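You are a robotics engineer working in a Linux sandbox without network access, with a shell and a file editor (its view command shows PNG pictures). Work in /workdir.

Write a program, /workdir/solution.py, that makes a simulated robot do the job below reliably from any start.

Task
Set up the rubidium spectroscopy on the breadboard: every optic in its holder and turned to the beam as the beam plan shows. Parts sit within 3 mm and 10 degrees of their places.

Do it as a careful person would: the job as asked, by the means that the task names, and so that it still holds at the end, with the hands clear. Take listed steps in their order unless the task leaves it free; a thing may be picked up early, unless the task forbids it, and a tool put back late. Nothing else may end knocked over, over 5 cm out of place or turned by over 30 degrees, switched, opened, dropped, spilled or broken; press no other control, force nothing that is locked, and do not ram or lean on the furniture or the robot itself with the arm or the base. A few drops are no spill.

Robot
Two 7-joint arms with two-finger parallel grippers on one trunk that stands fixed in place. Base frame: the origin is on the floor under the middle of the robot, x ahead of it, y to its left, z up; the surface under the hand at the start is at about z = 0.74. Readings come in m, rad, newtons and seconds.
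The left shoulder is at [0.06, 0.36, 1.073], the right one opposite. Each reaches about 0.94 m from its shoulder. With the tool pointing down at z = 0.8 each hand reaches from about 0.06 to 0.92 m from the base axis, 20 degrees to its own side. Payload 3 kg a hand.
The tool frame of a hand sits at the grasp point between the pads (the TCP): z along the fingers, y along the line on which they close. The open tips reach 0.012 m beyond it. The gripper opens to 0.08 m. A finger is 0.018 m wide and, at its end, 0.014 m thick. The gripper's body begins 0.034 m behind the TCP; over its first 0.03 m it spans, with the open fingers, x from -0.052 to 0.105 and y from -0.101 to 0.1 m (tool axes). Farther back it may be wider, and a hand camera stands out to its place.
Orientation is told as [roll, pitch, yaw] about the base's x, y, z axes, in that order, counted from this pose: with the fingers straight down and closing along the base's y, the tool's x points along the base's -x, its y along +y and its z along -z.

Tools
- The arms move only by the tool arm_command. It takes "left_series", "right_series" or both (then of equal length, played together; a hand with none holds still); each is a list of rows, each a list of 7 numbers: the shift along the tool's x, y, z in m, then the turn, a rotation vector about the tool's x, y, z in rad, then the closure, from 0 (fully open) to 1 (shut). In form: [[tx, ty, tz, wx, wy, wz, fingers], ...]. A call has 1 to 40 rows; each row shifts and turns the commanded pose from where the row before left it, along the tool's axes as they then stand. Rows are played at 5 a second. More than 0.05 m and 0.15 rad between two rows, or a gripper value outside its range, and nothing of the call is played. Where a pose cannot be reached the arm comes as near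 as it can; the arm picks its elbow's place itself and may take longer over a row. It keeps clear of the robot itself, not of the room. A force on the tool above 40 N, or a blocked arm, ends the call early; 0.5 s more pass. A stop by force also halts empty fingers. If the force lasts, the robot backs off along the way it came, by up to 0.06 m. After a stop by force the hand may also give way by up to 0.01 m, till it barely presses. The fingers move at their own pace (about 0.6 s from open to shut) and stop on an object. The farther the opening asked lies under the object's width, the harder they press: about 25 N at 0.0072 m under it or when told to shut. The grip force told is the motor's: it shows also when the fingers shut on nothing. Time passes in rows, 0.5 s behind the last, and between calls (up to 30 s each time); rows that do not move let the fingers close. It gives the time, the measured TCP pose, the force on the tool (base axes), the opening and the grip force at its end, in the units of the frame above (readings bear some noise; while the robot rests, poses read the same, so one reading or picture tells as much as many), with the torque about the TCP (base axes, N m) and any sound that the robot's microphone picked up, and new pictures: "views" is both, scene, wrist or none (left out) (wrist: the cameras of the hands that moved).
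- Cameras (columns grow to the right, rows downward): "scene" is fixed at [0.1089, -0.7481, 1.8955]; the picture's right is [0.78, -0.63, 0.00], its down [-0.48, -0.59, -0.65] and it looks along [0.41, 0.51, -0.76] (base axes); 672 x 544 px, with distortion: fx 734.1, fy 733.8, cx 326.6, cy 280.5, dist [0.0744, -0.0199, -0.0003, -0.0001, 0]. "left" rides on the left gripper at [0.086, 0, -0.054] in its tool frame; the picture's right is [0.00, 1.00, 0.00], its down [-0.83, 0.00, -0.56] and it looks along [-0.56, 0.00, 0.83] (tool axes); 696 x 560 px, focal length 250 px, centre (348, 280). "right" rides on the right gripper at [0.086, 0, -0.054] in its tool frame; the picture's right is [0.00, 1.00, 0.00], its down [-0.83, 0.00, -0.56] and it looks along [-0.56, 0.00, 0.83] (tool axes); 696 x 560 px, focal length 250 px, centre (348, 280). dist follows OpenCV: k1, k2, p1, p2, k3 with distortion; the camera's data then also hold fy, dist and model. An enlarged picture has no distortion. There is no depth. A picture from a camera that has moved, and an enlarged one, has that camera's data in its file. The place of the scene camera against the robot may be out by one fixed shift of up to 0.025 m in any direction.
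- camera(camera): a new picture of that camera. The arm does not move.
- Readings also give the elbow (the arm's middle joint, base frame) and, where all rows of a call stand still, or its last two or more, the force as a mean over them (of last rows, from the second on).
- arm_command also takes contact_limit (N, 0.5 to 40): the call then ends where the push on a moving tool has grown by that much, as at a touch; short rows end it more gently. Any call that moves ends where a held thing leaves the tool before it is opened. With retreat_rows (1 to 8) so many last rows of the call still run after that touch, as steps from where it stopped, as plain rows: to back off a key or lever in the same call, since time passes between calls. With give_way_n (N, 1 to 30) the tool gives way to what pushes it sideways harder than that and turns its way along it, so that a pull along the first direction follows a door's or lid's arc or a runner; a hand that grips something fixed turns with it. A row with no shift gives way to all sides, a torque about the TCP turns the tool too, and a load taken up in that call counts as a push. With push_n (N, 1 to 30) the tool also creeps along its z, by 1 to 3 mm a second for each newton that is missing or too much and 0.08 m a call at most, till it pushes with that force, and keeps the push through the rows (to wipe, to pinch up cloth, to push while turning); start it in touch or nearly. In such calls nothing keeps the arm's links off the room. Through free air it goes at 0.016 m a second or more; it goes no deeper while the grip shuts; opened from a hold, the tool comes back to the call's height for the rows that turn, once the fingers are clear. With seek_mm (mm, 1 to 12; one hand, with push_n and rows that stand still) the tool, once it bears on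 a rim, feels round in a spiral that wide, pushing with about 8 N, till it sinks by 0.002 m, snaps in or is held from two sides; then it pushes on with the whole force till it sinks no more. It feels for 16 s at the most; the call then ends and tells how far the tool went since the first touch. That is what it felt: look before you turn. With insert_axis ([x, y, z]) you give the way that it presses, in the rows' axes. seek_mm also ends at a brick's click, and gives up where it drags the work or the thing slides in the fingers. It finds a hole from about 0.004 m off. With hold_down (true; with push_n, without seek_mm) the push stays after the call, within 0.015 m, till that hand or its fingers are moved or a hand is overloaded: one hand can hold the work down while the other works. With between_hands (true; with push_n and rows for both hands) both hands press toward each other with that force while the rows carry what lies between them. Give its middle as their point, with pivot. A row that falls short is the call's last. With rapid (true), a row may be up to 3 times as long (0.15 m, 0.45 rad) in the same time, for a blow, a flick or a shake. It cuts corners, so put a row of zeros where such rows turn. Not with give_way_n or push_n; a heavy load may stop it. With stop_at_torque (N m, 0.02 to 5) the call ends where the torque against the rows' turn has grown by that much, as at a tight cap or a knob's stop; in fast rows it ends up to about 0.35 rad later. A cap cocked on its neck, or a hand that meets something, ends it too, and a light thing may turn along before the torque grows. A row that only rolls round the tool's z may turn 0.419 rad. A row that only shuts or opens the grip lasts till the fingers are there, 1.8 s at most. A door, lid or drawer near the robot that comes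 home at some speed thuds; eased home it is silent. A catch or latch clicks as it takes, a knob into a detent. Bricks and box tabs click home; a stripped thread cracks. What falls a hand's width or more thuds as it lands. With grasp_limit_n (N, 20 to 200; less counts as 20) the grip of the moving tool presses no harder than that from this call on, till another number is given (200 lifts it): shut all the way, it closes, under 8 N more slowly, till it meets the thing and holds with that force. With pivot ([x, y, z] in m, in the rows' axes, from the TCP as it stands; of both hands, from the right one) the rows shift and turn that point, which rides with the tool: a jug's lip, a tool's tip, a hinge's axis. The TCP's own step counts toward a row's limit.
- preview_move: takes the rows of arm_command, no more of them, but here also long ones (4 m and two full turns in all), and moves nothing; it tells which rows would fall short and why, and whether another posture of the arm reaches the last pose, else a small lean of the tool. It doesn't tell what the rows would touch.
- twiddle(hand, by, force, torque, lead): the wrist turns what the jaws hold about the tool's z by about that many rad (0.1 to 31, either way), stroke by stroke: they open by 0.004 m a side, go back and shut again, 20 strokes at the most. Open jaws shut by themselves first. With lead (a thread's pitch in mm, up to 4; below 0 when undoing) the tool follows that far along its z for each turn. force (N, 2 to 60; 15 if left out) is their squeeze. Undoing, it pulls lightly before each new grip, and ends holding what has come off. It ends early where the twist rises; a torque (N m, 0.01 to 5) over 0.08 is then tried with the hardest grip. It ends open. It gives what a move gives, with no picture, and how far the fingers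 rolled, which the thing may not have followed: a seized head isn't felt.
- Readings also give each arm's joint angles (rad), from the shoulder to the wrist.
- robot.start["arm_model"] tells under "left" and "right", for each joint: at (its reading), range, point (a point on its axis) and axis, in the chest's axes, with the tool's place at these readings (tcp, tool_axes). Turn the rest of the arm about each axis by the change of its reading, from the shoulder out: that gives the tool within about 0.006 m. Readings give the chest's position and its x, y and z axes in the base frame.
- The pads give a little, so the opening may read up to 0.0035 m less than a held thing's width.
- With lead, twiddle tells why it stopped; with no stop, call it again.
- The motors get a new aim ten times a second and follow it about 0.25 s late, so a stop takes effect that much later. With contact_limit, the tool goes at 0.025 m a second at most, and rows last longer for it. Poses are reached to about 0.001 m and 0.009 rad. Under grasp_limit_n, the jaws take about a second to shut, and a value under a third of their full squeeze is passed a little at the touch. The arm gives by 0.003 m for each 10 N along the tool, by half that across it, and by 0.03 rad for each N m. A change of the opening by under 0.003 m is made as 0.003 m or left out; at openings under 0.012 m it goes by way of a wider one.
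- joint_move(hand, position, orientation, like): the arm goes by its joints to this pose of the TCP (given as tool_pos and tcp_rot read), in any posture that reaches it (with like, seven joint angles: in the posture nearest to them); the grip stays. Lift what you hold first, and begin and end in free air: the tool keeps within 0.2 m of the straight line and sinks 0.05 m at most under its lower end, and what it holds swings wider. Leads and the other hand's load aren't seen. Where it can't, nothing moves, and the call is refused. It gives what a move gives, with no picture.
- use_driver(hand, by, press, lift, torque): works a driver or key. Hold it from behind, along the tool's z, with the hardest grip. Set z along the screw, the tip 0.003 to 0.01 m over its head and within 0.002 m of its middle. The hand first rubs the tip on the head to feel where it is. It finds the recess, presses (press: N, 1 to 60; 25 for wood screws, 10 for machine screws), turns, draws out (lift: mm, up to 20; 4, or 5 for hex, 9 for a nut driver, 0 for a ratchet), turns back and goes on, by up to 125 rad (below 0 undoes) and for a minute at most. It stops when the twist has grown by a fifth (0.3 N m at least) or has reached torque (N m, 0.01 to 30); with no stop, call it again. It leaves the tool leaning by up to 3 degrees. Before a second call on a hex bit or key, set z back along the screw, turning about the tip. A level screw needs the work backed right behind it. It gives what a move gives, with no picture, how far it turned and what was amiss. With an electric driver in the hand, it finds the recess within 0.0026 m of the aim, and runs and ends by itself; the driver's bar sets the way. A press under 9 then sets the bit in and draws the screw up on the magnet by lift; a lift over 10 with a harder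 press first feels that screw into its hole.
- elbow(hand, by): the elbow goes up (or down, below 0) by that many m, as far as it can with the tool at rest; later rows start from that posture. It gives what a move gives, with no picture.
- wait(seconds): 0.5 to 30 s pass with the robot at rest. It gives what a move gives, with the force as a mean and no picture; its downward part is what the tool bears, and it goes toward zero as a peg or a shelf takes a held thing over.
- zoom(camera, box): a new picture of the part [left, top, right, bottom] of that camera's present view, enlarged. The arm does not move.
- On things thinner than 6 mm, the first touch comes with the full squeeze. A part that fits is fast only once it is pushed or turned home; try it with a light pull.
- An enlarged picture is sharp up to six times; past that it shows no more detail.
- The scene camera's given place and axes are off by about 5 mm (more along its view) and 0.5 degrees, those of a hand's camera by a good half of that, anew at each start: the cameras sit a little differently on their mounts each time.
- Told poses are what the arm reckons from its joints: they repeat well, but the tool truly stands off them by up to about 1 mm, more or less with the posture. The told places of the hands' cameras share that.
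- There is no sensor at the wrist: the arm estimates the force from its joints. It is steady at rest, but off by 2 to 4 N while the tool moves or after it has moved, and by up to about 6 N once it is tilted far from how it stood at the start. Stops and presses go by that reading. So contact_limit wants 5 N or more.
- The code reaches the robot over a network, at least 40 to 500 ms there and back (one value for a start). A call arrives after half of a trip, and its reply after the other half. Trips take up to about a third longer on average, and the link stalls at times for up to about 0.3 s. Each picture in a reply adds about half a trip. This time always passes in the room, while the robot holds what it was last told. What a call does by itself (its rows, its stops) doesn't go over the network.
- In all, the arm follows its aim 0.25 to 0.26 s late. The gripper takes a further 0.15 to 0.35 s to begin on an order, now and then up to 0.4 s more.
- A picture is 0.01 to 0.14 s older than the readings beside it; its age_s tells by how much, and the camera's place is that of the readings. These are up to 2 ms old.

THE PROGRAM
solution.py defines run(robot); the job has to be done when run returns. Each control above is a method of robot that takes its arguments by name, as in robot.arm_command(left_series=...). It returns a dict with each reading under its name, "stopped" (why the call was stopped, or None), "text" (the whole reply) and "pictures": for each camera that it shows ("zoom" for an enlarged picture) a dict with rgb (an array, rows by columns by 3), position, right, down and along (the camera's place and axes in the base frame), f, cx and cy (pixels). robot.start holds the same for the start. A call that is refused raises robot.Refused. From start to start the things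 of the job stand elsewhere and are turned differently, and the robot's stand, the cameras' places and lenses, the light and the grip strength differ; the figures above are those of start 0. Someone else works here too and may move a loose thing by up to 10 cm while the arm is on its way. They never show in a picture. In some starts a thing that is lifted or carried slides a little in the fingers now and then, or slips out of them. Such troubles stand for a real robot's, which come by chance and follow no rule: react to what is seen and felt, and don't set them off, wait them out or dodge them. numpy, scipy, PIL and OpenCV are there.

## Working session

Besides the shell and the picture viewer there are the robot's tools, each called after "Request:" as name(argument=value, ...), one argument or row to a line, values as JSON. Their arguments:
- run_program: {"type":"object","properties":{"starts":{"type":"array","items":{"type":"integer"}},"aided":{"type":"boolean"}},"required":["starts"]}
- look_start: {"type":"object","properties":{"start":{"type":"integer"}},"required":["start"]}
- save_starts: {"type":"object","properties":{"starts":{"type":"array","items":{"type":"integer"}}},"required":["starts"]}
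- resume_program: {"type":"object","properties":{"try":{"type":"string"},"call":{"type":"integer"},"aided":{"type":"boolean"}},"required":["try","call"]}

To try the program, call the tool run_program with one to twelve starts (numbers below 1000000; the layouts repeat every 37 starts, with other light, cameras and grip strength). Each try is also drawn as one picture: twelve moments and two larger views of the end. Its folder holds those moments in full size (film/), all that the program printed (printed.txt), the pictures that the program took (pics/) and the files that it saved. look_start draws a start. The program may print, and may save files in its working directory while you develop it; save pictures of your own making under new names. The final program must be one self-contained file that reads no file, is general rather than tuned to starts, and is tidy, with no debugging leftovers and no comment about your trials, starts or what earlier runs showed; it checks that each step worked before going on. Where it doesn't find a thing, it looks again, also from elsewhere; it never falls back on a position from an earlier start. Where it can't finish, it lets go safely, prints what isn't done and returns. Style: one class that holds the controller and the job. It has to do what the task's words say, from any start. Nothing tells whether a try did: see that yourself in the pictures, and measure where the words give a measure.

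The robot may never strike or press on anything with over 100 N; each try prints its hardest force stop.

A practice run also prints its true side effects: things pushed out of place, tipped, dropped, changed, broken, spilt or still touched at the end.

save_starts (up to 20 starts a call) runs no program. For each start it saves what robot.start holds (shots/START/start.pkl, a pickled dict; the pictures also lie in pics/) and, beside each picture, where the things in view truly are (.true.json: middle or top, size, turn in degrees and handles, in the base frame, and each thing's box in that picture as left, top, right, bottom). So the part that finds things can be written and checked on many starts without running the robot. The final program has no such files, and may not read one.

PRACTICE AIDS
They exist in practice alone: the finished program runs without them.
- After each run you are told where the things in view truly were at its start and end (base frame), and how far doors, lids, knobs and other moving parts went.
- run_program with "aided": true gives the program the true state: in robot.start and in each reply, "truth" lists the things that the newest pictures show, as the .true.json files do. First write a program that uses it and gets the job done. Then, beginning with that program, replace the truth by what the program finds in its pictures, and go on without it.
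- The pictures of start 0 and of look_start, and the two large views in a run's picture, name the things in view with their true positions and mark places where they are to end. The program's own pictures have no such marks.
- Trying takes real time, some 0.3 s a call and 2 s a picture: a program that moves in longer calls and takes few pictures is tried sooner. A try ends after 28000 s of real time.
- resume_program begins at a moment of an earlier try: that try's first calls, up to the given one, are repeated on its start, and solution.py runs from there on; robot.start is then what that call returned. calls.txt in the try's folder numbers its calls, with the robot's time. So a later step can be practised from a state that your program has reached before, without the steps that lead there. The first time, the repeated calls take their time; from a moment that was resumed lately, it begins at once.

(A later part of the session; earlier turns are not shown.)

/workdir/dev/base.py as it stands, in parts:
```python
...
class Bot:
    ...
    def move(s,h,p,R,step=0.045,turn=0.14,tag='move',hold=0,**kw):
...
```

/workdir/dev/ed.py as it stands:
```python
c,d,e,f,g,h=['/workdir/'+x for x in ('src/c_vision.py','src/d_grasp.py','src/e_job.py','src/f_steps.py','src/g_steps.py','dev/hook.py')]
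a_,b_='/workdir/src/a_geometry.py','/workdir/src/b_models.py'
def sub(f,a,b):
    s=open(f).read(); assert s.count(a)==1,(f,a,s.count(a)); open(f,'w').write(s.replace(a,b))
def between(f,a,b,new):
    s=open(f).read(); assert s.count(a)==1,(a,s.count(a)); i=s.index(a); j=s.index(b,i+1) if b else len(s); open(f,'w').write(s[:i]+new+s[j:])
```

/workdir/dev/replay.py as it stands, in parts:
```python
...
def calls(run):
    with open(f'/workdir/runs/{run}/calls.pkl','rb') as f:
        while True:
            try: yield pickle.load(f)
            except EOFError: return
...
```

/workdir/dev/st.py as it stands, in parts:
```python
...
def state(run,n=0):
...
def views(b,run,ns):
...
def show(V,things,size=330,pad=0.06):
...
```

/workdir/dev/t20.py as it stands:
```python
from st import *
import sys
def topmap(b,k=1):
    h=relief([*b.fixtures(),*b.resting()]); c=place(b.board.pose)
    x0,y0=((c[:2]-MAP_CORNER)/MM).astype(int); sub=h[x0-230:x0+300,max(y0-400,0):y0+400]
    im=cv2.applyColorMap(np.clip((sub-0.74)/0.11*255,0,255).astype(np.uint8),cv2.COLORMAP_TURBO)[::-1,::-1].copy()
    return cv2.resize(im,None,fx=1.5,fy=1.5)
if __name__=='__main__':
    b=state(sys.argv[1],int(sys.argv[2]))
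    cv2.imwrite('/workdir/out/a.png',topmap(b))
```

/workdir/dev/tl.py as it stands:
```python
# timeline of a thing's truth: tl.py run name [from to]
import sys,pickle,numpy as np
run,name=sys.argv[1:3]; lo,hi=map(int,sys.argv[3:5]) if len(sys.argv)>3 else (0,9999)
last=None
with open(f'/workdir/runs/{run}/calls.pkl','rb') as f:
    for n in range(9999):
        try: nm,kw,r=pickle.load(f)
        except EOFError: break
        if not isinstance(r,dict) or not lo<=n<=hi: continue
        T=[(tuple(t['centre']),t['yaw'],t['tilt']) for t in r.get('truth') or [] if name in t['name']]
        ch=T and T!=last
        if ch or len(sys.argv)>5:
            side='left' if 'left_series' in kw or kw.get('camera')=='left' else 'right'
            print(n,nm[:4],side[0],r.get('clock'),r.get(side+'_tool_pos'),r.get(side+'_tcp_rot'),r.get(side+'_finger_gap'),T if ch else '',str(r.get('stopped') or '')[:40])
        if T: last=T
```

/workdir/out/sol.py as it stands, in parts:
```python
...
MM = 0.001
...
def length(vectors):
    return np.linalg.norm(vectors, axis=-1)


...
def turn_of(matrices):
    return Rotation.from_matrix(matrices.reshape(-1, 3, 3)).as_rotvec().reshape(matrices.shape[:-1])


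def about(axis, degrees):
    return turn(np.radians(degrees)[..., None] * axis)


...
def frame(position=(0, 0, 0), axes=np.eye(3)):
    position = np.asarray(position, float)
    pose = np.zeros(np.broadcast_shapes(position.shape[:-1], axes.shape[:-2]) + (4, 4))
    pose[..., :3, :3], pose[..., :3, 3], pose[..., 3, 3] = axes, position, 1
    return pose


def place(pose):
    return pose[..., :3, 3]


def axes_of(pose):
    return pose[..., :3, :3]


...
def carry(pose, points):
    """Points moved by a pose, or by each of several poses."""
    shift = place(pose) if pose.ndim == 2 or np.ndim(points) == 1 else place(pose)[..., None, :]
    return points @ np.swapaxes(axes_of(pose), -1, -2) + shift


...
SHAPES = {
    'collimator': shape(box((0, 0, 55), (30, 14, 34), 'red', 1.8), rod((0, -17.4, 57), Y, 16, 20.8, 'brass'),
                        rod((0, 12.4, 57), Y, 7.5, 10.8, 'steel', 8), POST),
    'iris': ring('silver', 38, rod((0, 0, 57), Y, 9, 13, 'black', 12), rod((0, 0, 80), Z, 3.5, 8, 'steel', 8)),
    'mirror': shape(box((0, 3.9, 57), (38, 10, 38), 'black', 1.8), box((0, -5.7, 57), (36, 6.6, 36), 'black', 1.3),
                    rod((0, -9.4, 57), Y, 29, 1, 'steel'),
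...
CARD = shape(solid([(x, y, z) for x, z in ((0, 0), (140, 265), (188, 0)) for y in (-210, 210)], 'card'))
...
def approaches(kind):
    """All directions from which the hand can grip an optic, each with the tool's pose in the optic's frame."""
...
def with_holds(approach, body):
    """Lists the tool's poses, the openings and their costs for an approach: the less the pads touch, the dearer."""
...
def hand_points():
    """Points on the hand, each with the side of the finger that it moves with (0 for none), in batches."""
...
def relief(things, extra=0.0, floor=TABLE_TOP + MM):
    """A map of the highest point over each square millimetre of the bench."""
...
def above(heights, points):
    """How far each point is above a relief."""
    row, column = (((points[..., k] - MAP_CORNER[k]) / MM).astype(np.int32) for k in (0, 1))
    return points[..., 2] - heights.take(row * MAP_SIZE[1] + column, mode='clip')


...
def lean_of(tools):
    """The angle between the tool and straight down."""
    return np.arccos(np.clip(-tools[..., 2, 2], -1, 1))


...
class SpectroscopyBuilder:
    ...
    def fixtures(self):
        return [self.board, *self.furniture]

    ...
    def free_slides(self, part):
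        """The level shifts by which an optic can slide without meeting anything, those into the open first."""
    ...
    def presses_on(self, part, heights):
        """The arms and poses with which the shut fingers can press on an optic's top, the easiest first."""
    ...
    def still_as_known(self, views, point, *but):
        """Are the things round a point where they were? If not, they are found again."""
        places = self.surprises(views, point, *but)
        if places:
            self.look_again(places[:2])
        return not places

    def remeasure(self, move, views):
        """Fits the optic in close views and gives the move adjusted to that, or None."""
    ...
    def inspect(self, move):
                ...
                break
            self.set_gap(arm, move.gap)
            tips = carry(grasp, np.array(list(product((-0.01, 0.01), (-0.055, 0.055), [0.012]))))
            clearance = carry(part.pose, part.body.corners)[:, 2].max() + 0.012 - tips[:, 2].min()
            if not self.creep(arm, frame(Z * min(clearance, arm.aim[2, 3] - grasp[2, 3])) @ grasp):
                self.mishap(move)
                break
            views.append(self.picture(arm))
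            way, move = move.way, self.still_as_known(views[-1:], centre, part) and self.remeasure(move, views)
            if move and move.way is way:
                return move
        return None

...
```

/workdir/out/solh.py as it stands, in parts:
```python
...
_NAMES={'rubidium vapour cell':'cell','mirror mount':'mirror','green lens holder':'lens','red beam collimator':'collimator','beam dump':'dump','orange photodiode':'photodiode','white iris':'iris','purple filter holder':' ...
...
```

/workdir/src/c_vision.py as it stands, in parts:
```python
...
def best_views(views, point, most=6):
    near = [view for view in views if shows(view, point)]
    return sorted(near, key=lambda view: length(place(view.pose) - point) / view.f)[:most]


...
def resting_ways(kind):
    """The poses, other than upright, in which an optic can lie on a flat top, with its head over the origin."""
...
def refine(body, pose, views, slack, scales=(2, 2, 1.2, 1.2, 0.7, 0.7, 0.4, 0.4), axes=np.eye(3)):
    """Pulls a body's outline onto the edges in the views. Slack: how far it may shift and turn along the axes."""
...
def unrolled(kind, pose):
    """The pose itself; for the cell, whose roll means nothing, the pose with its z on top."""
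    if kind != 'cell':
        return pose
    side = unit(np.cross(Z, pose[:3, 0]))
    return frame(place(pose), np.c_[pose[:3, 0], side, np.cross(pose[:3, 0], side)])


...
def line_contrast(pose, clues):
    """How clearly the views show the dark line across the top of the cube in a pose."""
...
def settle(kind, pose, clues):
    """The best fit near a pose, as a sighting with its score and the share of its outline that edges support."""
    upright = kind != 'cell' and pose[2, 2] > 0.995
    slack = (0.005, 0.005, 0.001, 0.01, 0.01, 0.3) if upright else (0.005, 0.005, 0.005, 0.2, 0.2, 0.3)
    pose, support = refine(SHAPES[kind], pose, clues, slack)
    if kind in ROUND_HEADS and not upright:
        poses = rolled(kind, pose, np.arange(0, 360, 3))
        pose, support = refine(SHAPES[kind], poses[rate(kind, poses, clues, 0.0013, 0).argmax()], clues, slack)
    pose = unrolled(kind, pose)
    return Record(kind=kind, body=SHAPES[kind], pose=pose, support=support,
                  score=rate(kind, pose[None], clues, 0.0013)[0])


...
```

```bash
cd /workdir/dev; cat > /tmp/p.py <<'E'
from ed import *
sub(c,'''    pose = unrolled(kind, pose)
    return Record(kind=kind''','''    quarter = pose @ frame(axes=about(Z, 90))
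    if kind == 'cube' and line_contrast(quarter, clues) > line_contrast(pose, clues) + 0.2:
        pose, support = refine(SHAPES[kind], quarter, clues, slack)
    pose = unrolled(kind, pose)
    return Record(kind=kind''')
sub(g,'''            way, move = move.way, self.still_as_known(views[-1:], centre, part) and self.remeasure(move, views)
            if move and move.way is way:
                return move
''','''            move = self.still_as_known(views[-1:], centre, part) and self.remeasure(move, views)
            if move and length(turn_of(axes_of(part.pose @ move.hold) @ axes_of(grasp).T)) < 0.2:
                return move
''')
E
PYTHONPATH=.:$PYTHONPATH python /tmp/p.py; cat t28.py t25.py; grep -v "  meas\|  seat\|  load s0.[4-9]\|  home\|  grip True\|  put\|  check\|  route\|STOPPED.*sank" ../runs/020_start17/log.txt | cut -c1-170
```

```text
# stress: one part standing (cell lying) far behind the board. t28.py seed...
from st import *
from t8 import tell
import sys
RUNS=['014_start3','013_start4','016_start5','014_start8','016_start11','016_start14','016_start15']
KINDS=[k for k,*_ in PLAN]
def case(seed):
    rng=np.random.default_rng(seed); b=state(RUNS[seed%7],0); b.say=lambda *a:None
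    kind='cell' if seed%2 else KINDS[rng.integers(14)]; body=SHAPES[kind]
    while True:
        p=carry(b.board.pose,np.array([rng.uniform(.14,.187),rng.uniform(-.35,.35),0])); p[2]=0.74+0.0125*(kind=='cell')
        P=frame(p,about(Z,rng.uniform(0,360))); pts=carry(P,body.skin[:,:3])
        d=min(length(carry(P,body.centre)-a.shoulder) for a in b.arms)
        if 0.87<d<0.935 and above(relief(b.fixtures(),-0.001,0.0),pts).min()>0: break
    b.parts=[Record(kind=kind,body=body,pose=P,moved=0,handy=None,stuck=None)]; b.d=d
    return b
def play(b,n=7):
    o=[]
    for k in range(n):
        m=SpectroscopyBuilder.next_move(b)
        if not m: break
        o.append(tell(m) if m.way else 'DRAG %s%s l%.0f'%(m.part.kind[:4],(1e3*m.shift[:2]).round(),57.3*lean_of(m.tool))); m.part.pose=unrolled(m.part.kind,m.target.pose) if m.way else frame(m.shift)@m.part.pose; m.part.moved+=1
    return o
if __name__=='__main__':
  for a in sys.argv[1:]:
    t0=time.time()
    if ':' in a:
        run,n=a.split(':'); b=state(run,int(n)); o=play(b,40); print(a,'STUCK '+str([p.kind for p,_ in b.open_jobs()]) if b.open_jobs() else 'ok',len(o),' '.join(o),f't{time.time()-t0:.0f}',flush=True); continue
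    b=case(int(a)); p=b.parts[0]; at=place(p.pose).copy(); yaw=np.degrees(np.arctan2(p.pose[1,0],p.pose[0,0]))%180; o=play(b)
    print(a,'STUCK' if b.open_jobs() else 'ok',p.kind,vv_(at[:2]),f'y{yaw:.0f} d{b.d:.3f}',' '.join(o),f't{time.time()-t0:.0f}',flush=True)
from st import *
import sys
def report(b,p,top=14):
  print('part',vv_(place(p.pose)),np.degrees(np.arctan2(p.pose[1,0],p.pose[0,0])),'board',vv_(place(b.board.pose)))
  for name,things in (('fixtures',b.fixtures()),):
    tight=relief(things); R=(relief([*things,p]),tight,relief(things,0.003))
    ways=[w for w in approaches(p.kind) if lean_of(p.pose@w.pose)<1.1]
    ok=[]
    for w in ways:
        w=with_holds(w,p.body)
        if not len(w.holds): continue
        c=w.costs+hand_costs(R,p.pose,w)
        T=(p.pose@(w.holds[c.argmin()] if np.isfinite(c.min()) else w.pose))[None]; row=[]
        st=min(stretch(arm,T)[0] for arm in b.arms)
        if st>0.73: continue
        for arm in b.arms:
            j,reached=postures(arm,T,arm.at); spare=np.minimum(j-arm.limits[:,0],arm.limits[:,1]-j)[0]
            row.append(f"{arm.name[0]} st{stretch(arm,T)[0]:.3f}/{stretch(arm,(p.pose@w.pose)[None])[0]:.3f} r{int(reached[0])} sp{spare.min():.2f}(j{spare.argmin()+1}) w{int(wrist_clear(arm,j,tight)[0])}")
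        br=bearing(b.arms[1],T)[0]
        ok.append((c.min(),lean_of(T[0]),f"c{c.min():.1f} w{w.width*1e3:.0f} z{vv_(T[0,:3,2],1)} x{vv_(T[0,:3,0],1)} lean{np.degrees(lean_of(T[0])):.0f} yaw{np.degrees(br[6]):.0f} "+' | '.join(row)))
    print(name,len(ways),len(ok))
    for c,_,s in sorted(ok)[:top]: print('  ',s)
if __name__=='__main__':
    if sys.argv[1]=='seed':
        from t28 import case
        for k in sys.argv[2:]: b=case(int(k)); report(b,b.parts[0],8)
    else:
        b=state(sys.argv[1],int(sys.argv[2])); report(b,[p for p in b.parts if p.kind==sys.argv[3]][0])
[30 47s 299r] STOCK board (534.4 10.4 753.0) missing [] ['coll49', 'phot39', 'yell52', 'cube34', 'filt46', 'blue48', 'cell42', 'mirr53', 'mirr51', 'mirr47', 'mirr42', 'du
[30 47s 311r] MOVE iris>HOME left c0.0 w38 g52 lean0/0 from(654.7 14.5 753.4) t12
[53 116s 383r] MOVE cell>floor right c0.5 w25 g40 lean15/15 from(492.0 -205.2 765.3) t4
[71 155s 435r] MOVE yellow waveplate>socket right c0.0 w38 g52 lean0/0 from(501.5 -131.7 753.1) t3
[93 194s 484r] MOVE filter>socket right c0.1 w36 g51 lean0/0 from(552.3 153.0 753.2) t3
[115 235s 539r] MOVE mirror>socket right c0.6 w38 g53 lean0/0 from(569.3 -49.0 753.0) t3
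[137 273s 636r] MOVE collimator>HOME left c0.0 w30 g45 lean0/0 from(572.7 21.1 753.1) t48
[160 346s 712r] MOVE mirror>HOME left c0.1 w38 g53 lean0/0 from(625.0 426.4 740.2) t1
[182 389s 770r] MOVE dump>HOME right c0.0 w23 g38 lean0/0 from(618.8 -423.9 739.9) t1
[205 436s 827r] MOVE cube>HOME left c1.7 w34 g42 lean0/0 from(555.5 87.9 753.8) t0
[228 480s 879r] MOVE cell>HOME right c0.2 w25 g40 lean0/0 from(544.4 -439.6 752.4) t0
[257 533s 946r] MOVE mirror>HOME left c0.2 w38 g53 lean0/0 from(472.4 398.1 751.0) t1
[280 574s 1006r] MOVE blue waveplate>HOME left c0.1 w38 g52 lean15/15 from(542.9 244.6 740.5) t0
[302 612s 1055r] MOVE yellow waveplate>HOME right c0.0 w38 g52 lean0/0 from(486.5 -275.9 751.0) t1
[325 654s 1108r] MOVE filter>HOME right c0.1 w36 g51 lean0/0 from(486.5 -347.9 751.0) t1
[347 696s 1170r] MOVE mirror>HOME right c0.1 w38 g53 lean0/0 from(562.5 -347.8 751.0) t1
[369 731s 1230r] MOVE mirror>HOME left c0.1 w38 g53 lean0/0 from(399.6 -125.9 740.1) t1
[392 778s 1294r] MOVE photodiode>HOME left c0.8 w32 g47 lean15/15 from(704.8 273.0 740.5) t0
```

```bash
cd /workdir/dev; python tl.py 020_start17 "green lens holder" | head; python t25.py 020_start17 400 lens; cat > /tmp/c2.py <<'E'
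from st import *
import sys
run=sys.argv[1]; ns=list(map(int,sys.argv[4:])); b=state(run,int(sys.argv[2])); V=views(b,run,ns)
p=[p for p in b.parts if p.kind==sys.argv[3]][0]
print(p.pose.round(3))
show(best_views(V,carry(p.pose,p.body.head),8),[(p.body,p.pose)],pad=0.09)
E
PYTHONPATH=.:$PYTHONPATH python /tmp/c2.py 020_start17 400 lens $(seq 1 30) $(seq 415 440)
```

```text
0 star r 0.0 [0.5715, -0.1913, 1.071] [0.0, 0.0, 0.0] 0.08 [((0.711, -0.079, 0.747), 68.0, 88)] 
part (675.4 -64.9 743.4) -112.00811501654236 board (534.4 10.4 753.0)
fixtures 268 192
   cinf w38 z(-0.1 0.1 -1.0) x(-0.4 0.9 0.1) lean6 yaw-67 l st0.746/0.746 r0 sp0.07(j4) w1 | r st0.652/0.652 r1 sp0.58(j7) w1
   cinf w38 z(-0.1 0.1 -1.0) x(0.4 -0.9 -0.1) lean6 yaw113 l st0.746/0.746 r0 sp0.00(j7) w1 | r st0.652/0.652 r1 sp0.71(j2) w1
   cinf w38 z(-0.1 0.1 -1.0) x(-0.6 0.8 0.1) lean8 yaw-52 l st0.752/0.752 r0 sp0.00(j2) w1 | r st0.665/0.665 r1 sp0.67(j2) w0
   cinf w38 z(-0.1 0.1 -1.0) x(0.6 -0.8 -0.1) lean8 yaw128 l st0.752/0.752 r0 sp0.00(j2) w1 | r st0.665/0.665 r1 sp0.67(j2) w0
   cinf w13 z(0.0 -0.2 -1.0) x(-0.9 0.4 -0.1) lean9 yaw-22 l st0.671/0.671 r1 sp0.62(j2) w1 | r st0.628/0.628 r1 sp0.78(j2) w1
   cinf w13 z(0.0 -0.2 -1.0) x(0.9 -0.4 0.1) lean9 yaw158 l st0.671/0.671 r1 sp0.61(j2) w1 | r st0.628/0.628 r1 sp0.77(j2) w1
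   cinf w38 z(0.0 -0.2 -1.0) x(-0.1 1.0 -0.2) lean9 yaw-82 l st0.705/0.705 r1 sp0.44(j2) w1 | r st0.652/0.652 r1 sp0.05(j7) w1
   cinf w38 z(0.0 -0.2 -1.0) x(-0.4 0.9 -0.2) lean9 yaw-67 l st0.705/0.705 r1 sp0.44(j2) w1 | r st0.652/0.652 r1 sp0.31(j7) w1
   cinf w38 z(0.0 -0.2 -1.0) x(-0.6 0.8 -0.1) lean9 yaw-52 l st0.705/0.705 r1 sp0.44(j2) w1 | r st0.652/0.652 r1 sp0.57(j7) w1
   cinf w38 z(0.0 -0.2 -1.0) x(-0.8 -0.6 0.1) lean9 yaw38 l st0.705/0.705 r1 sp0.45(j2) w1 | r st0.652/0.652 r1 sp0.71(j2) w1
   cinf w38 z(0.0 -0.2 -1.0) x(-0.8 0.6 -0.1) lean9 yaw-37 l st0.705/0.705 r1 sp0.44(j2) w1 | r st0.652/0.652 r1 sp0.71(j2) w1
   cinf w38 z(0.0 -0.2 -1.0) x(-0.9 -0.4 0.0) lean9 yaw23 l st0.705/0.705 r1 sp0.45(j2) w1 | r st0.652/0.652 r1 sp0.71(j2) w1
   cinf w38 z(0.0 -0.2 -1.0) x(-0.9 0.4 -0.1) lean9 yaw-22 l st0.705/0.705 r1 sp0.44(j2) w1 | r st0.652/0.652 r1 sp0.71(j2) w1
   cinf w38 z(0.0 -0.2 -1.0) x(-1.0 -0.1 -0.0) lean9 yaw8 l st0.705/0.705 r1 sp0.45(j2) w1 | r st0.652/0.652 r1 sp0.71(j2) w1
[[-0.372  0.032  0.928  0.675]
 [-0.919 -0.152 -0.363 -0.065]
 [ 0.13  -0.988  0.086  0.743]
 [ 0.     0.     0.     1.   ]]Traceback (most recent call last):
  File "/tmp/c2.py", line 6, in <module>
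    show(best_views(V,carry(p.pose,p.body.head),8),[(p.body,p.pose)],pad=0.09)
         ~~~~~~~~~~^^^^^^^^^^^^^^^^^^^^^^^^^^^^^^^
  File "/workdir/out/solh.py", line 370, in best_views
    near = [view for view in views if shows(view, point)]
                             ^^^^^
TypeError: 'NoneType' object is not iterable
```

View /workdir/out/a.png

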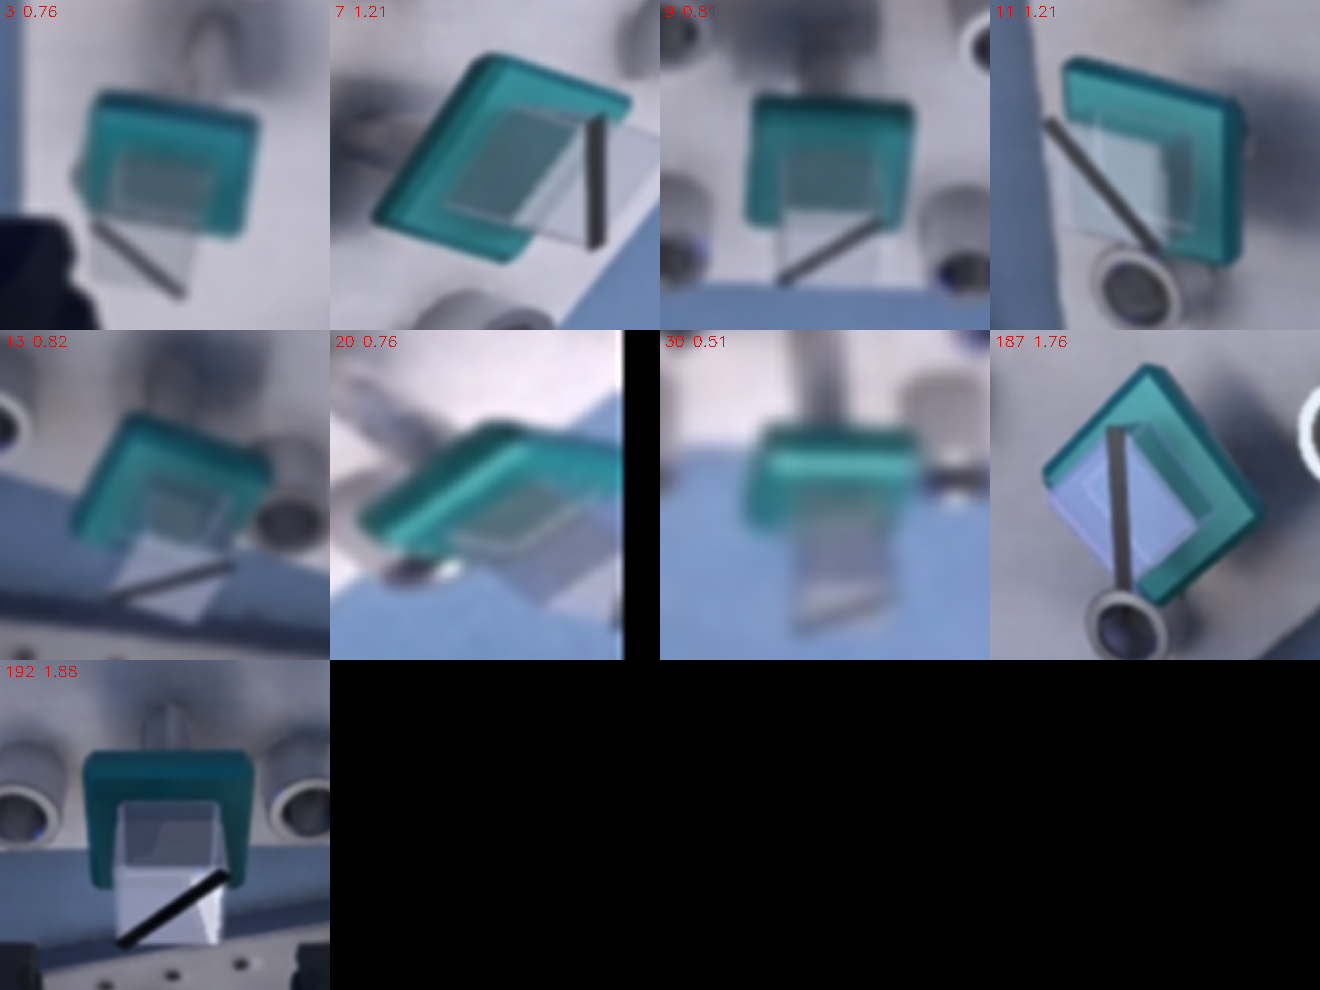

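```bash
cd /workdir/dev; tail -n 14 ../runs/020_start17/log.txt | cut -c1-200; tail -n 3 ../runs/020_start17/calls.txt; cat ../runs/020_start17/printed.txt; PYTHONPATH=.:$PYTHONPATH python /tmp/c2.py 020_start17 400 lens $(seq 1 30) $(seq 31 50) $(seq 138 158)
```

```text
[433 845s 1394r]   check collimator (0.3 0.3 -0.1) y0.7 True ERR(-0.3 0.8 -0.1) y1 t0/0
[433 845s 1394r]   check iris (0.5 0.7 -0.1) y-1.3 True ERR(-0.2 1.1 -0.1) y-0 t0/0
[433 845s 1394r]   check mirror (0.4 0.8 0.2) y0.7 True ERR(-1.2 0.4 0.1) y1 t0/0
[433 845s 1394r]   check dump (0.1 0.8 -0.1) y-0.2 True ERR(-0.4 1.2 -0.0) y-0 t0/0
[433 845s 1394r]   check mirror (0.3 0.7 0.2) y-0.8 True ERR(0.7 0.2 0.2) y-1 t0/0
[433 845s 1394r]   check blue waveplate (-0.1 1.0 0.0) y1.0 True ERR(-0.7 1.4 -0.2) y0 t0/0
[433 845s 1394r]   check cube (0.2 0.4 0.6) y-0.3 True ERR(-0.4 0.8 1.0) y-0 t0/0
[433 845s 1394r]   check cell (0.1 0.1 -0.6) y-0.2 True ERR(-0.5 0.5 -0.6) y-0 t0/15
[433 845s 1394r]   check yellow waveplate (0.0 0.3 -0.0) y1.7 True ERR(-0.5 0.7 -0.2) y2 t0/0
[433 845s 1394r]   check filter (0.2 -0.1 0.1) y-1.4 True ERR(-0.3 0.3 0.1) y-1 t0/0
[433 845s 1394r]   check mirror (0.4 -0.2 -0.3) y-0.9 True ERR(-0.3 1.0 -0.3) y0 t0/0
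[433 845s 1394r]   check mirror (0.6 0.5 0.3) y0.2 True ERR(-0.0 -0.1 0.3) y0 t0/0
[433 845s 1394r]   check lens (220.4 -53.5 -14.6) y66.1 False ERR(0.5 0.8 -0.4) y-2 t87/88
[433 845s 1394r]   check photodiode (0.2 -0.2 0.3) y-0.1 True ERR(-0.4 -0.5 0.0) y1 t0/0
433 844.8 s camera
434 875.8 s arm_command
435 878.7 s arm_command
Not in place: lens
calls 435 pics 128 clock 878.7 real 1460 MB 947
[[-0.372  0.032  0.928  0.675]
 [-0.919 -0.152 -0.363 -0.065]
 [ 0.13  -0.988  0.086  0.743]
 [ 0.     0.     0.     1.   ]]
```

View /workdir/out/a.png

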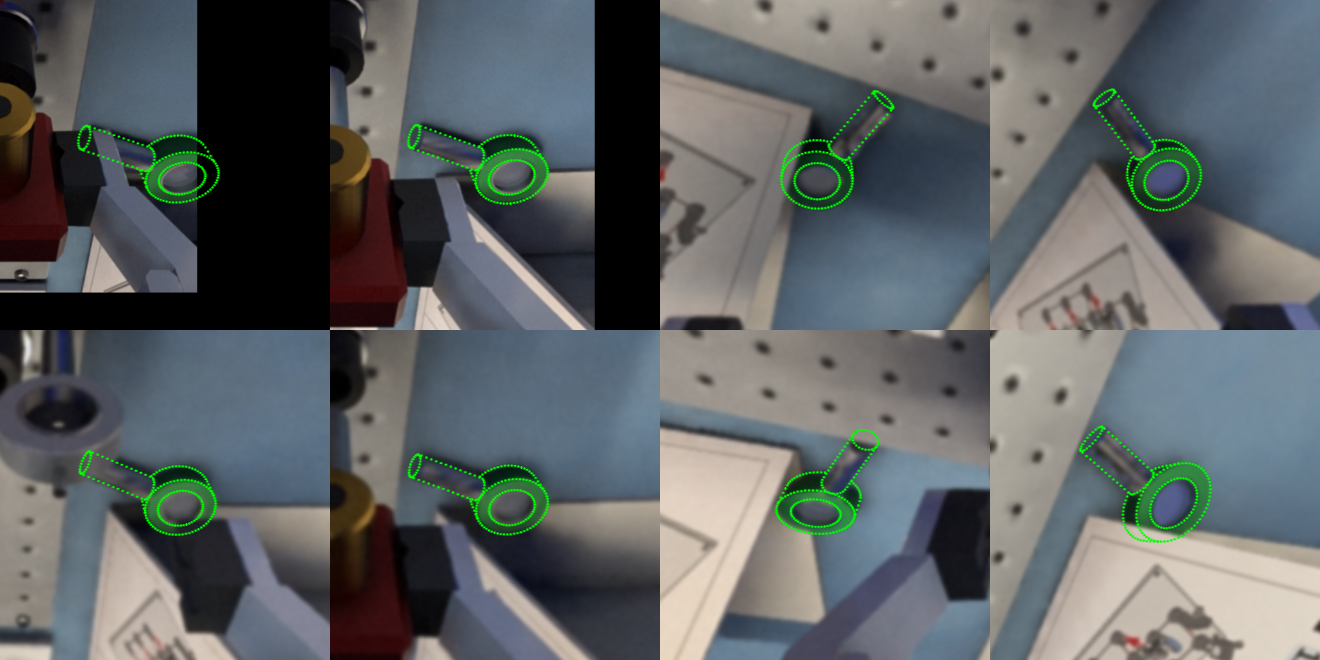

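```bash
cd /workdir/dev; python t20.py 020_start17 400; cp ../out/a.png ../out/b.png; ls ../runs/020_start17/film ../runs/020_start17/pics | head -30; cat > /tmp/c3.py <<'E'
from st import *
b=state('020_start17',400)
for f in b.furniture: print(f.body is CARD,f.side,vv_(place(f.pose)),np.degrees(np.arctan2(f.pose[1,0],f.pose[0,0])))
r=next(calls('020_start17'))[2]
for t in r['truth']: print(t)
E
PYTHONPATH=.:$PYTHONPATH python /tmp/c3.py | cut -c1-250 | grep -v mirror
```

```text
../runs/020_start17/film:
00_0s.png
01_26s.png
02_81s.png
03_123s.png
04_155s.png
05_199s.png
06_254s.png
07_345s.png
08_426s.png
09_589s.png
10_728s.png
11_879s.png

../runs/020_start17/pics:
000_left.json
000_left.png
000_right.json
000_right.png
000_scene.json
000_scene.png
004_left.json
004_left.png
006_left.json
006_left.png
008_left.json
008_left.png
011_left.json
011_left.png
013_left.json
False 1 (514.9 345.4 740.0) 0.8563520552438489
True 1 (757.3 247.5 740.0) -2.068665858065555
False -1 (524.5 -311.9 740.0) 0.011451811765868783
True -1 (705.6 -318.3 740.0) 2.903825344823883
{'name': 'rubidium vapour cell', 'centre': [0.493, -0.205, 0.765], 'size': [0.07, 0.025, 0.025], 'yaw': 53.0, 'tilt': 15, 'foot_top_z': [0.75, 0.78]}
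{'name': 'blue waveplate', 'centre': [0.543, 0.244, 0.778], 'size': [0.038, 0.013, 0.076], 'yaw': 140.0, 'tilt': 0, 'foot_top_z': [0.74, 0.816]}
{'name': 'orange photodiode', 'centre': [0.705, 0.272, 0.785], 'size': [0.032, 0.033, 0.09], 'yaw': -25.0, 'tilt': 0, 'foot_top_z': [0.74, 0.83]}
{'name': 'white iris', 'centre': [0.655, 0.014, 0.791], 'size': [0.038, 0.013, 0.076], 'yaw': -177.0, 'tilt': 0, 'foot_top_z': [0.753, 0.829]}
{'name': 'purple filter holder', 'centre': [0.553, 0.153, 0.79], 'size': [0.036, 0.013, 0.074], 'yaw': 127.0, 'tilt': 0, 'foot_top_z': [0.753, 0.827]}
{'name': 'splitter cube', 'centre': [0.556, 0.088, 0.786], 'size': [0.034, 0.034, 0.067], 'yaw': -9.0, 'tilt': 0, 'foot_top_z': [0.753, 0.82]}
{'name': 'green lens holder', 'centre': [0.711, -0.079, 0.747], 'size': [0.038, 0.013, 0.076], 'yaw': 68.0, 'tilt': 88, 'foot_top_z': [0.738, 0.757]}
{'name': 'red beam collimator', 'centre': [0.568, 0.019, 0.789], 'size': [0.03, 0.046, 0.072], 'yaw': -72.0, 'tilt': 0, 'foot_top_z': [0.753, 0.825]}
{'name': 'yellow waveplate', 'centre': [0.502, -0.132, 0.791], 'size': [0.038, 0.013, 0.076], 'yaw': 32.0, 'tilt': 0, 'foot_top_z': [0.753, 0.829]}
{'name': 'beam dump', 'centre': [0.618, -0.422, 0.774], 'size': [0.022, 0.028, 0.068], 'yaw': 39.0, 'tilt': 0, 'foot_top_z': [0.74, 0.808]}
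{'name': 'post stand', 'centre': [0.515, 0.345, 0.755], 'size': [0.132, 0.29, 0.031], 'yaw': -89.0, 'tilt': 0, 'foot_top_z': [0.74, 0.771]}
{'name': 'post stand', 'centre': [0.525, -0.312, 0.755], 'size': [0.132, 0.29, 0.031], 'yaw': -90.0, 'tilt': 0, 'foot_top_z': [0.74, 0.771]}
```

View /workdir/out/b.png

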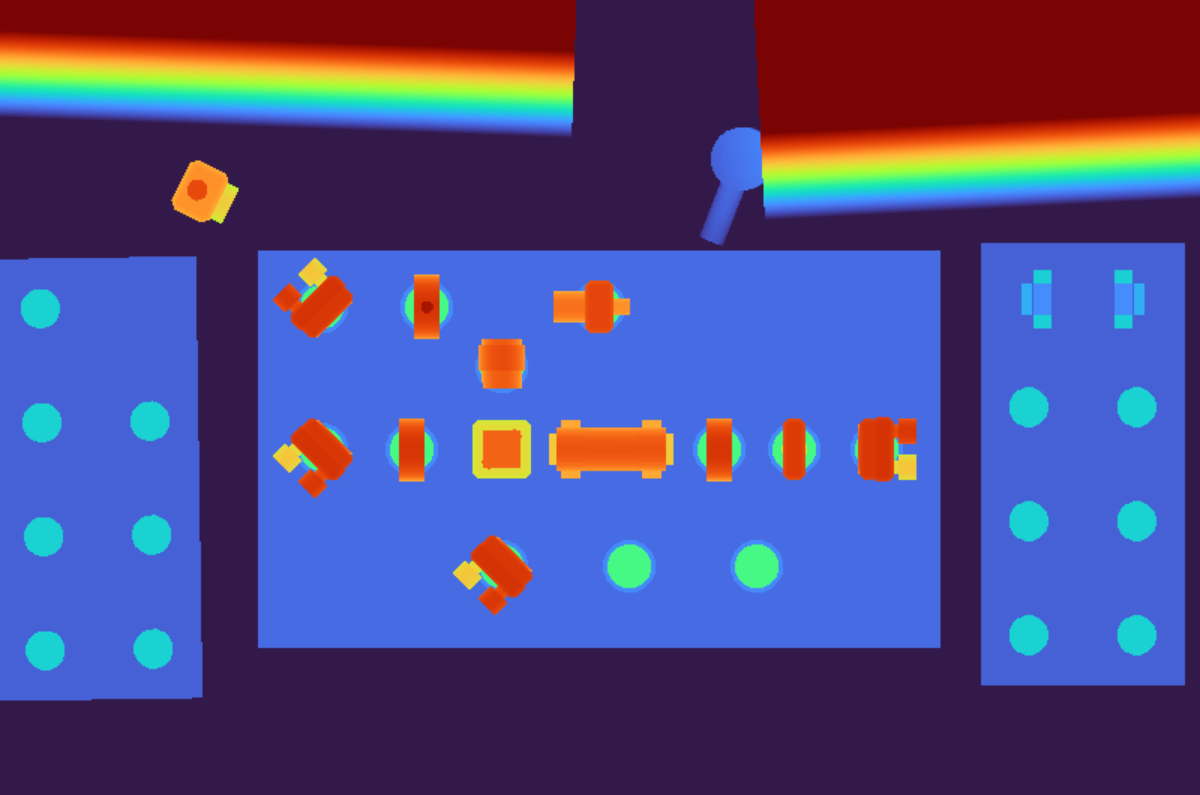

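View /workdir/runs/020_start17/film.png

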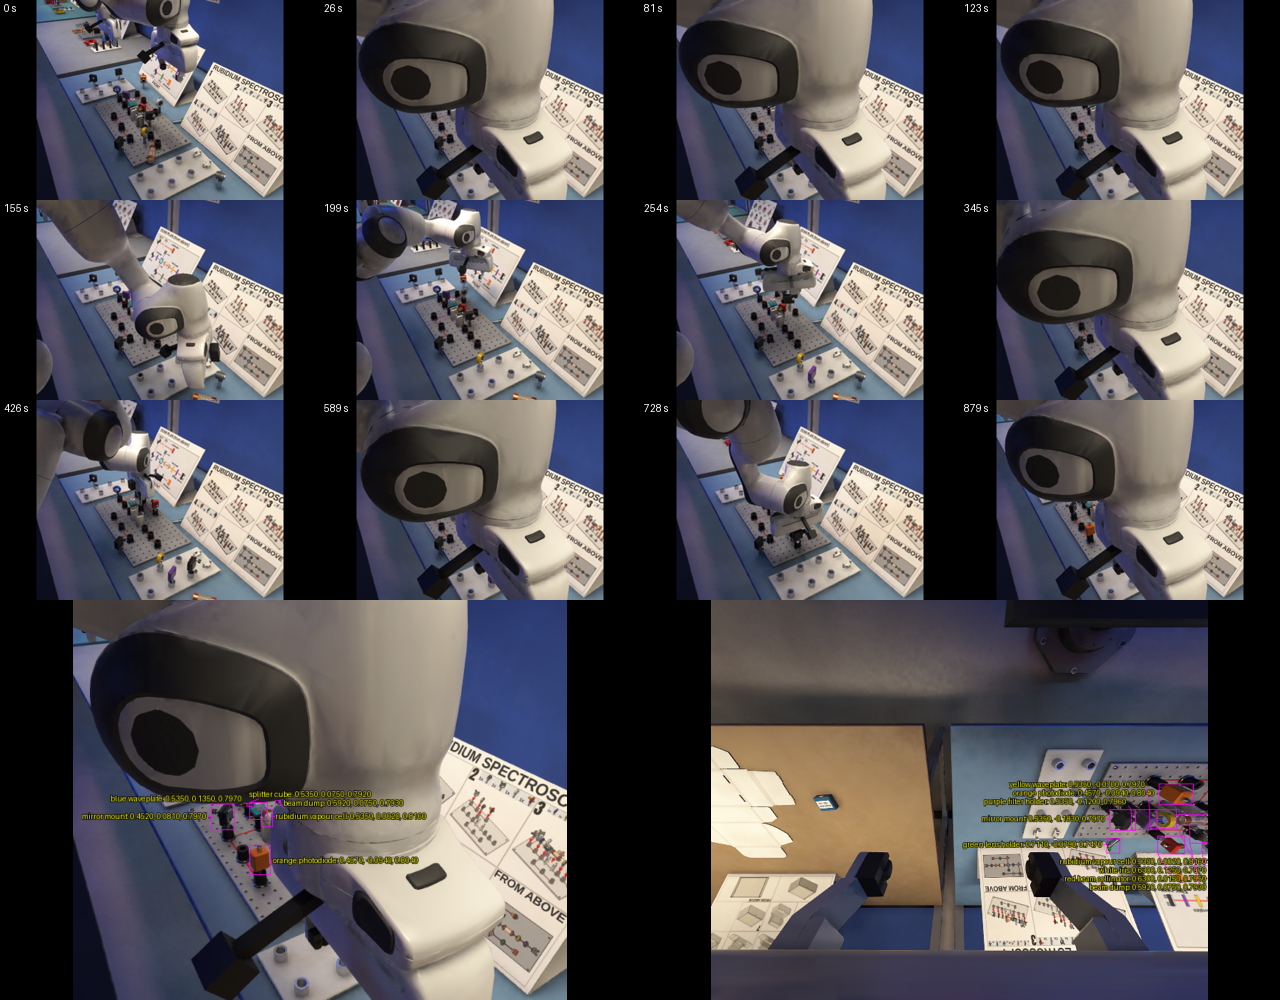

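```bash
cd /workdir/dev; cat > /tmp/c4.py <<'E'
from st import *
b=state('020_start17',30); p=[p for p in b.parts if p.kind=='lens'][0]; print(p.pose.round(3))
things=b.fixtures(); H=relief([*things,p]); HP=np.concatenate(hand_points(),1).T
res=[]
for w in approaches('lens'):
    if lean_of(p.pose@w.pose)>1.1: continue
    w=with_holds(w,p.body); best=None
    for hold,gap,c in zip(w.holds,w.gaps,w.costs):
        T=p.pose@hold; pts=HP[:,:3]+HP[:,4:]*Y*gap/2; a=above(H,carry(T,pts))
        if best is None or a.min()>best[0]: best=(a.min(),pts[a.argmin()],carry(T,pts[a.argmin()]),gap,c,T)
    if best: res.append((best[0],f"room{best[0]*1e3:.1f} w{w.width*1e3:.0f} g{best[3]*1e3:.0f} c{best[4]:.1f} z{vv_(best[5][:3,2],1)} x{vv_(best[5][:3,0],1)} at tool{vv_(best[1])} world{vv_(best[2])}"))
for r in sorted(res,reverse=True)[:25]: print(r[1])
H=relief([*b.fixtures()],MM); print('presses',len(b.presses_on(p,H)),'slides',len(b.free_slides(p)))
E
PYTHONPATH=.:$PYTHONPATH python /tmp/c4.py
```

```text
[[-0.372  0.032  0.928  0.675]
 [-0.919 -0.152 -0.363 -0.065]
 [ 0.13  -0.988  0.086  0.743]
 [ 0.     0.     0.     1.   ]]
room-3.8 w13 g21 c3.8 z(0.3 -0.2 -0.9) x(-0.9 0.3 -0.3) at tool(9.0 24.8 12.0) world(691.7 -45.4 737.2)
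room-3.8 w13 g21 c3.8 z(0.4 -0.0 -0.9) x(-0.9 0.4 -0.3) at tool(9.0 -24.8 12.0) world(674.1 -90.3 737.2)
room-4.1 w13 g21 c3.8 z(0.5 -0.3 -0.8) x(0.8 -0.2 0.6) at tool(-9.0 -24.8 12.0) world(700.4 -48.9 736.9)
room-4.2 w13 g21 c3.9 z(0.6 -0.1 -0.8) x(0.7 -0.4 0.6) at tool(-9.0 24.8 12.0) world(679.5 -92.3 736.8)
room-8.7 w13 g21 c3.6 z(-0.1 -0.4 -0.9) x(-0.9 0.4 -0.1) at tool(9.0 24.8 12.0) world(687.2 -45.7 732.3)
room-9.3 w13 g21 c3.8 z(0.2 -0.5 -0.9) x(0.9 -0.3 0.3) at tool(-9.0 -10.3 12.0) world(693.6 -63.2 737.6)
room-9.3 w13 g21 c3.8 z(0.2 -0.5 -0.9) x(-0.9 0.3 -0.3) at tool(9.0 10.3 12.0) world(693.6 -63.2 737.6)
room-10.5 w13 g39 c4.0 z(0.0 -0.2 -1.0) x(-0.9 0.4 -0.1) at tool(9.0 -19.3 12.0) world(665.5 -81.9 743.6)
room-15.7 w13 g28 c3.5 z(0.4 -0.5 -0.8) x(0.8 -0.1 0.5) at tool(-25.0 -106.0 -32.0) world(702.5 40.2 725.3)
room-16.2 w13 g21 c4.1 z(0.1 0.1 -1.0) x(-0.9 0.4 -0.1) at tool(9.0 -24.8 12.0) world(664.2 -86.6 737.9)
room-19.1 w13 g21 c3.8 z(0.2 0.3 -0.9) x(-0.9 0.4 -0.1) at tool(-55.0 2.9 -38.0) world(725.5 -101.3 794.1)
room-19.3 w13 g28 c3.3 z(-0.3 -0.3 -0.9) x(-0.9 0.5 0.2) at tool(-25.0 106.0 -53.4) world(759.7 28.6 754.6)
room-19.8 w13 g28 c3.3 z(0.7 -0.4 -0.6) x(0.6 -0.1 0.8) at tool(-55.0 -19.0 -38.0) world(641.7 -31.9 734.3)
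room-19.8 w13 g28 c3.3 z(0.7 -0.2 -0.6) x(0.6 -0.3 0.8) at tool(-55.0 19.0 -38.0) world(628.2 -66.3 734.3)
room-20.1 w13 g21 c3.8 z(0.4 0.2 -0.9) x(-0.8 0.4 -0.3) at tool(25.0 -106.0 -32.0) world(625.2 -164.8 734.1)
room-20.8 w13 g28 c3.5 z(0.5 -0.3 -0.8) x(-0.8 0.2 -0.6) at tool(93.0 21.0 -41.0) world(610.9 -17.4 733.4)
room-20.8 w13 g28 c3.5 z(0.6 -0.1 -0.8) x(-0.7 0.4 -0.6) at tool(93.0 -21.0 -41.0) world(595.8 -56.0 733.4)
room-21.5 w13 g28 c3.5 z(0.3 -0.2 -0.9) x(0.9 -0.3 0.3) at tool(93.0 21.0 -41.0) world(742.0 -103.3 823.7)
room-24.1 w13 g21 c3.9 z(0.4 0.2 -0.9) x(0.8 -0.4 0.3) at tool(-25.0 106.0 -32.0) world(609.2 -157.4 730.0)
room-26.0 w13 g28 c3.5 z(0.4 -0.5 -0.8) x(-0.8 0.1 -0.5) at tool(93.0 21.0 -41.0) world(610.7 -19.0 728.2)
room-26.6 w13 g28 c3.3 z(0.6 -0.5 -0.6) x(0.7 0.0 0.7) at tool(-25.0 -106.0 -32.0) world(698.0 37.2 714.4)
room-28.0 w13 g28 c3.5 z(0.4 -0.0 -0.9) x(0.9 -0.4 0.3) at tool(93.0 -4.5 -41.0) world(744.6 -97.2 821.5)
room-28.8 w38 g52 c0.8 z(0.2 -0.6 -0.8) x(-0.3 0.7 -0.6) at tool(25.0 106.0 -93.6) world(796.0 30.9 813.1)
room-28.9 w13 g28 c3.5 z(0.6 0.1 -0.8) x(0.7 -0.5 0.5) at tool(-25.0 106.0 -32.0) world(624.0 -160.5 725.3)
room-28.9 w13 g28 c3.5 z(0.6 0.1 -0.8) x(-0.7 0.5 -0.5) at tool(25.0 -106.0 -32.0) world(624.0 -160.5 725.3)
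presses 0 slides 45
```

```bash
cd /workdir/dev; cat > /tmp/c5.py <<'E'
from st import *
import glob
seen=set()
for d in sorted(glob.glob('/workdir/runs/0[12]*')):
    run=d.split('/')[-1]
    if not os.path.exists(d+'/calls.pkl') or run[:3] in('010','011','012','015','017'): continue
    last={}
    for n,(name,kw,r) in enumerate(calls(run)):
        if not isinstance(r,dict): continue
        for t in r.get('truth') or []:
            if t['name'] in _NAMES and t['tilt']>5 and 'cell' not in t['name'] and t['foot_top_z'][0]<0.76:
                key=(run.split('_')[1],t['name'],tuple(np.round(t['centre'],2)))
                last[key]=last.get(key,0)+1
                if last[key]==3 and key not in seen: seen.add(key); print(run,n,_NAMES[t['name']],t['centre'],t['yaw'],t['tilt'],t['foot_top_z'])
for k in SHAPES: print(k,[(round(np.degrees(np.arccos(w[2,2]))),w[2,:3].round(2)) for w in resting_ways(k)])
E
PYTHONPATH=.:$PYTHONPATH python /tmp/c5.py
```

```text
Traceback (most recent call last):
  File "/tmp/c5.py", line 11, in <module>
    if t['name'] in _NAMES and t['tilt']>5 and 'cell' not in t['name'] and t['foot_top_z'][0]<0.76:
                    ^^^^^^
NameError: name '_NAMES' is not defined
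```

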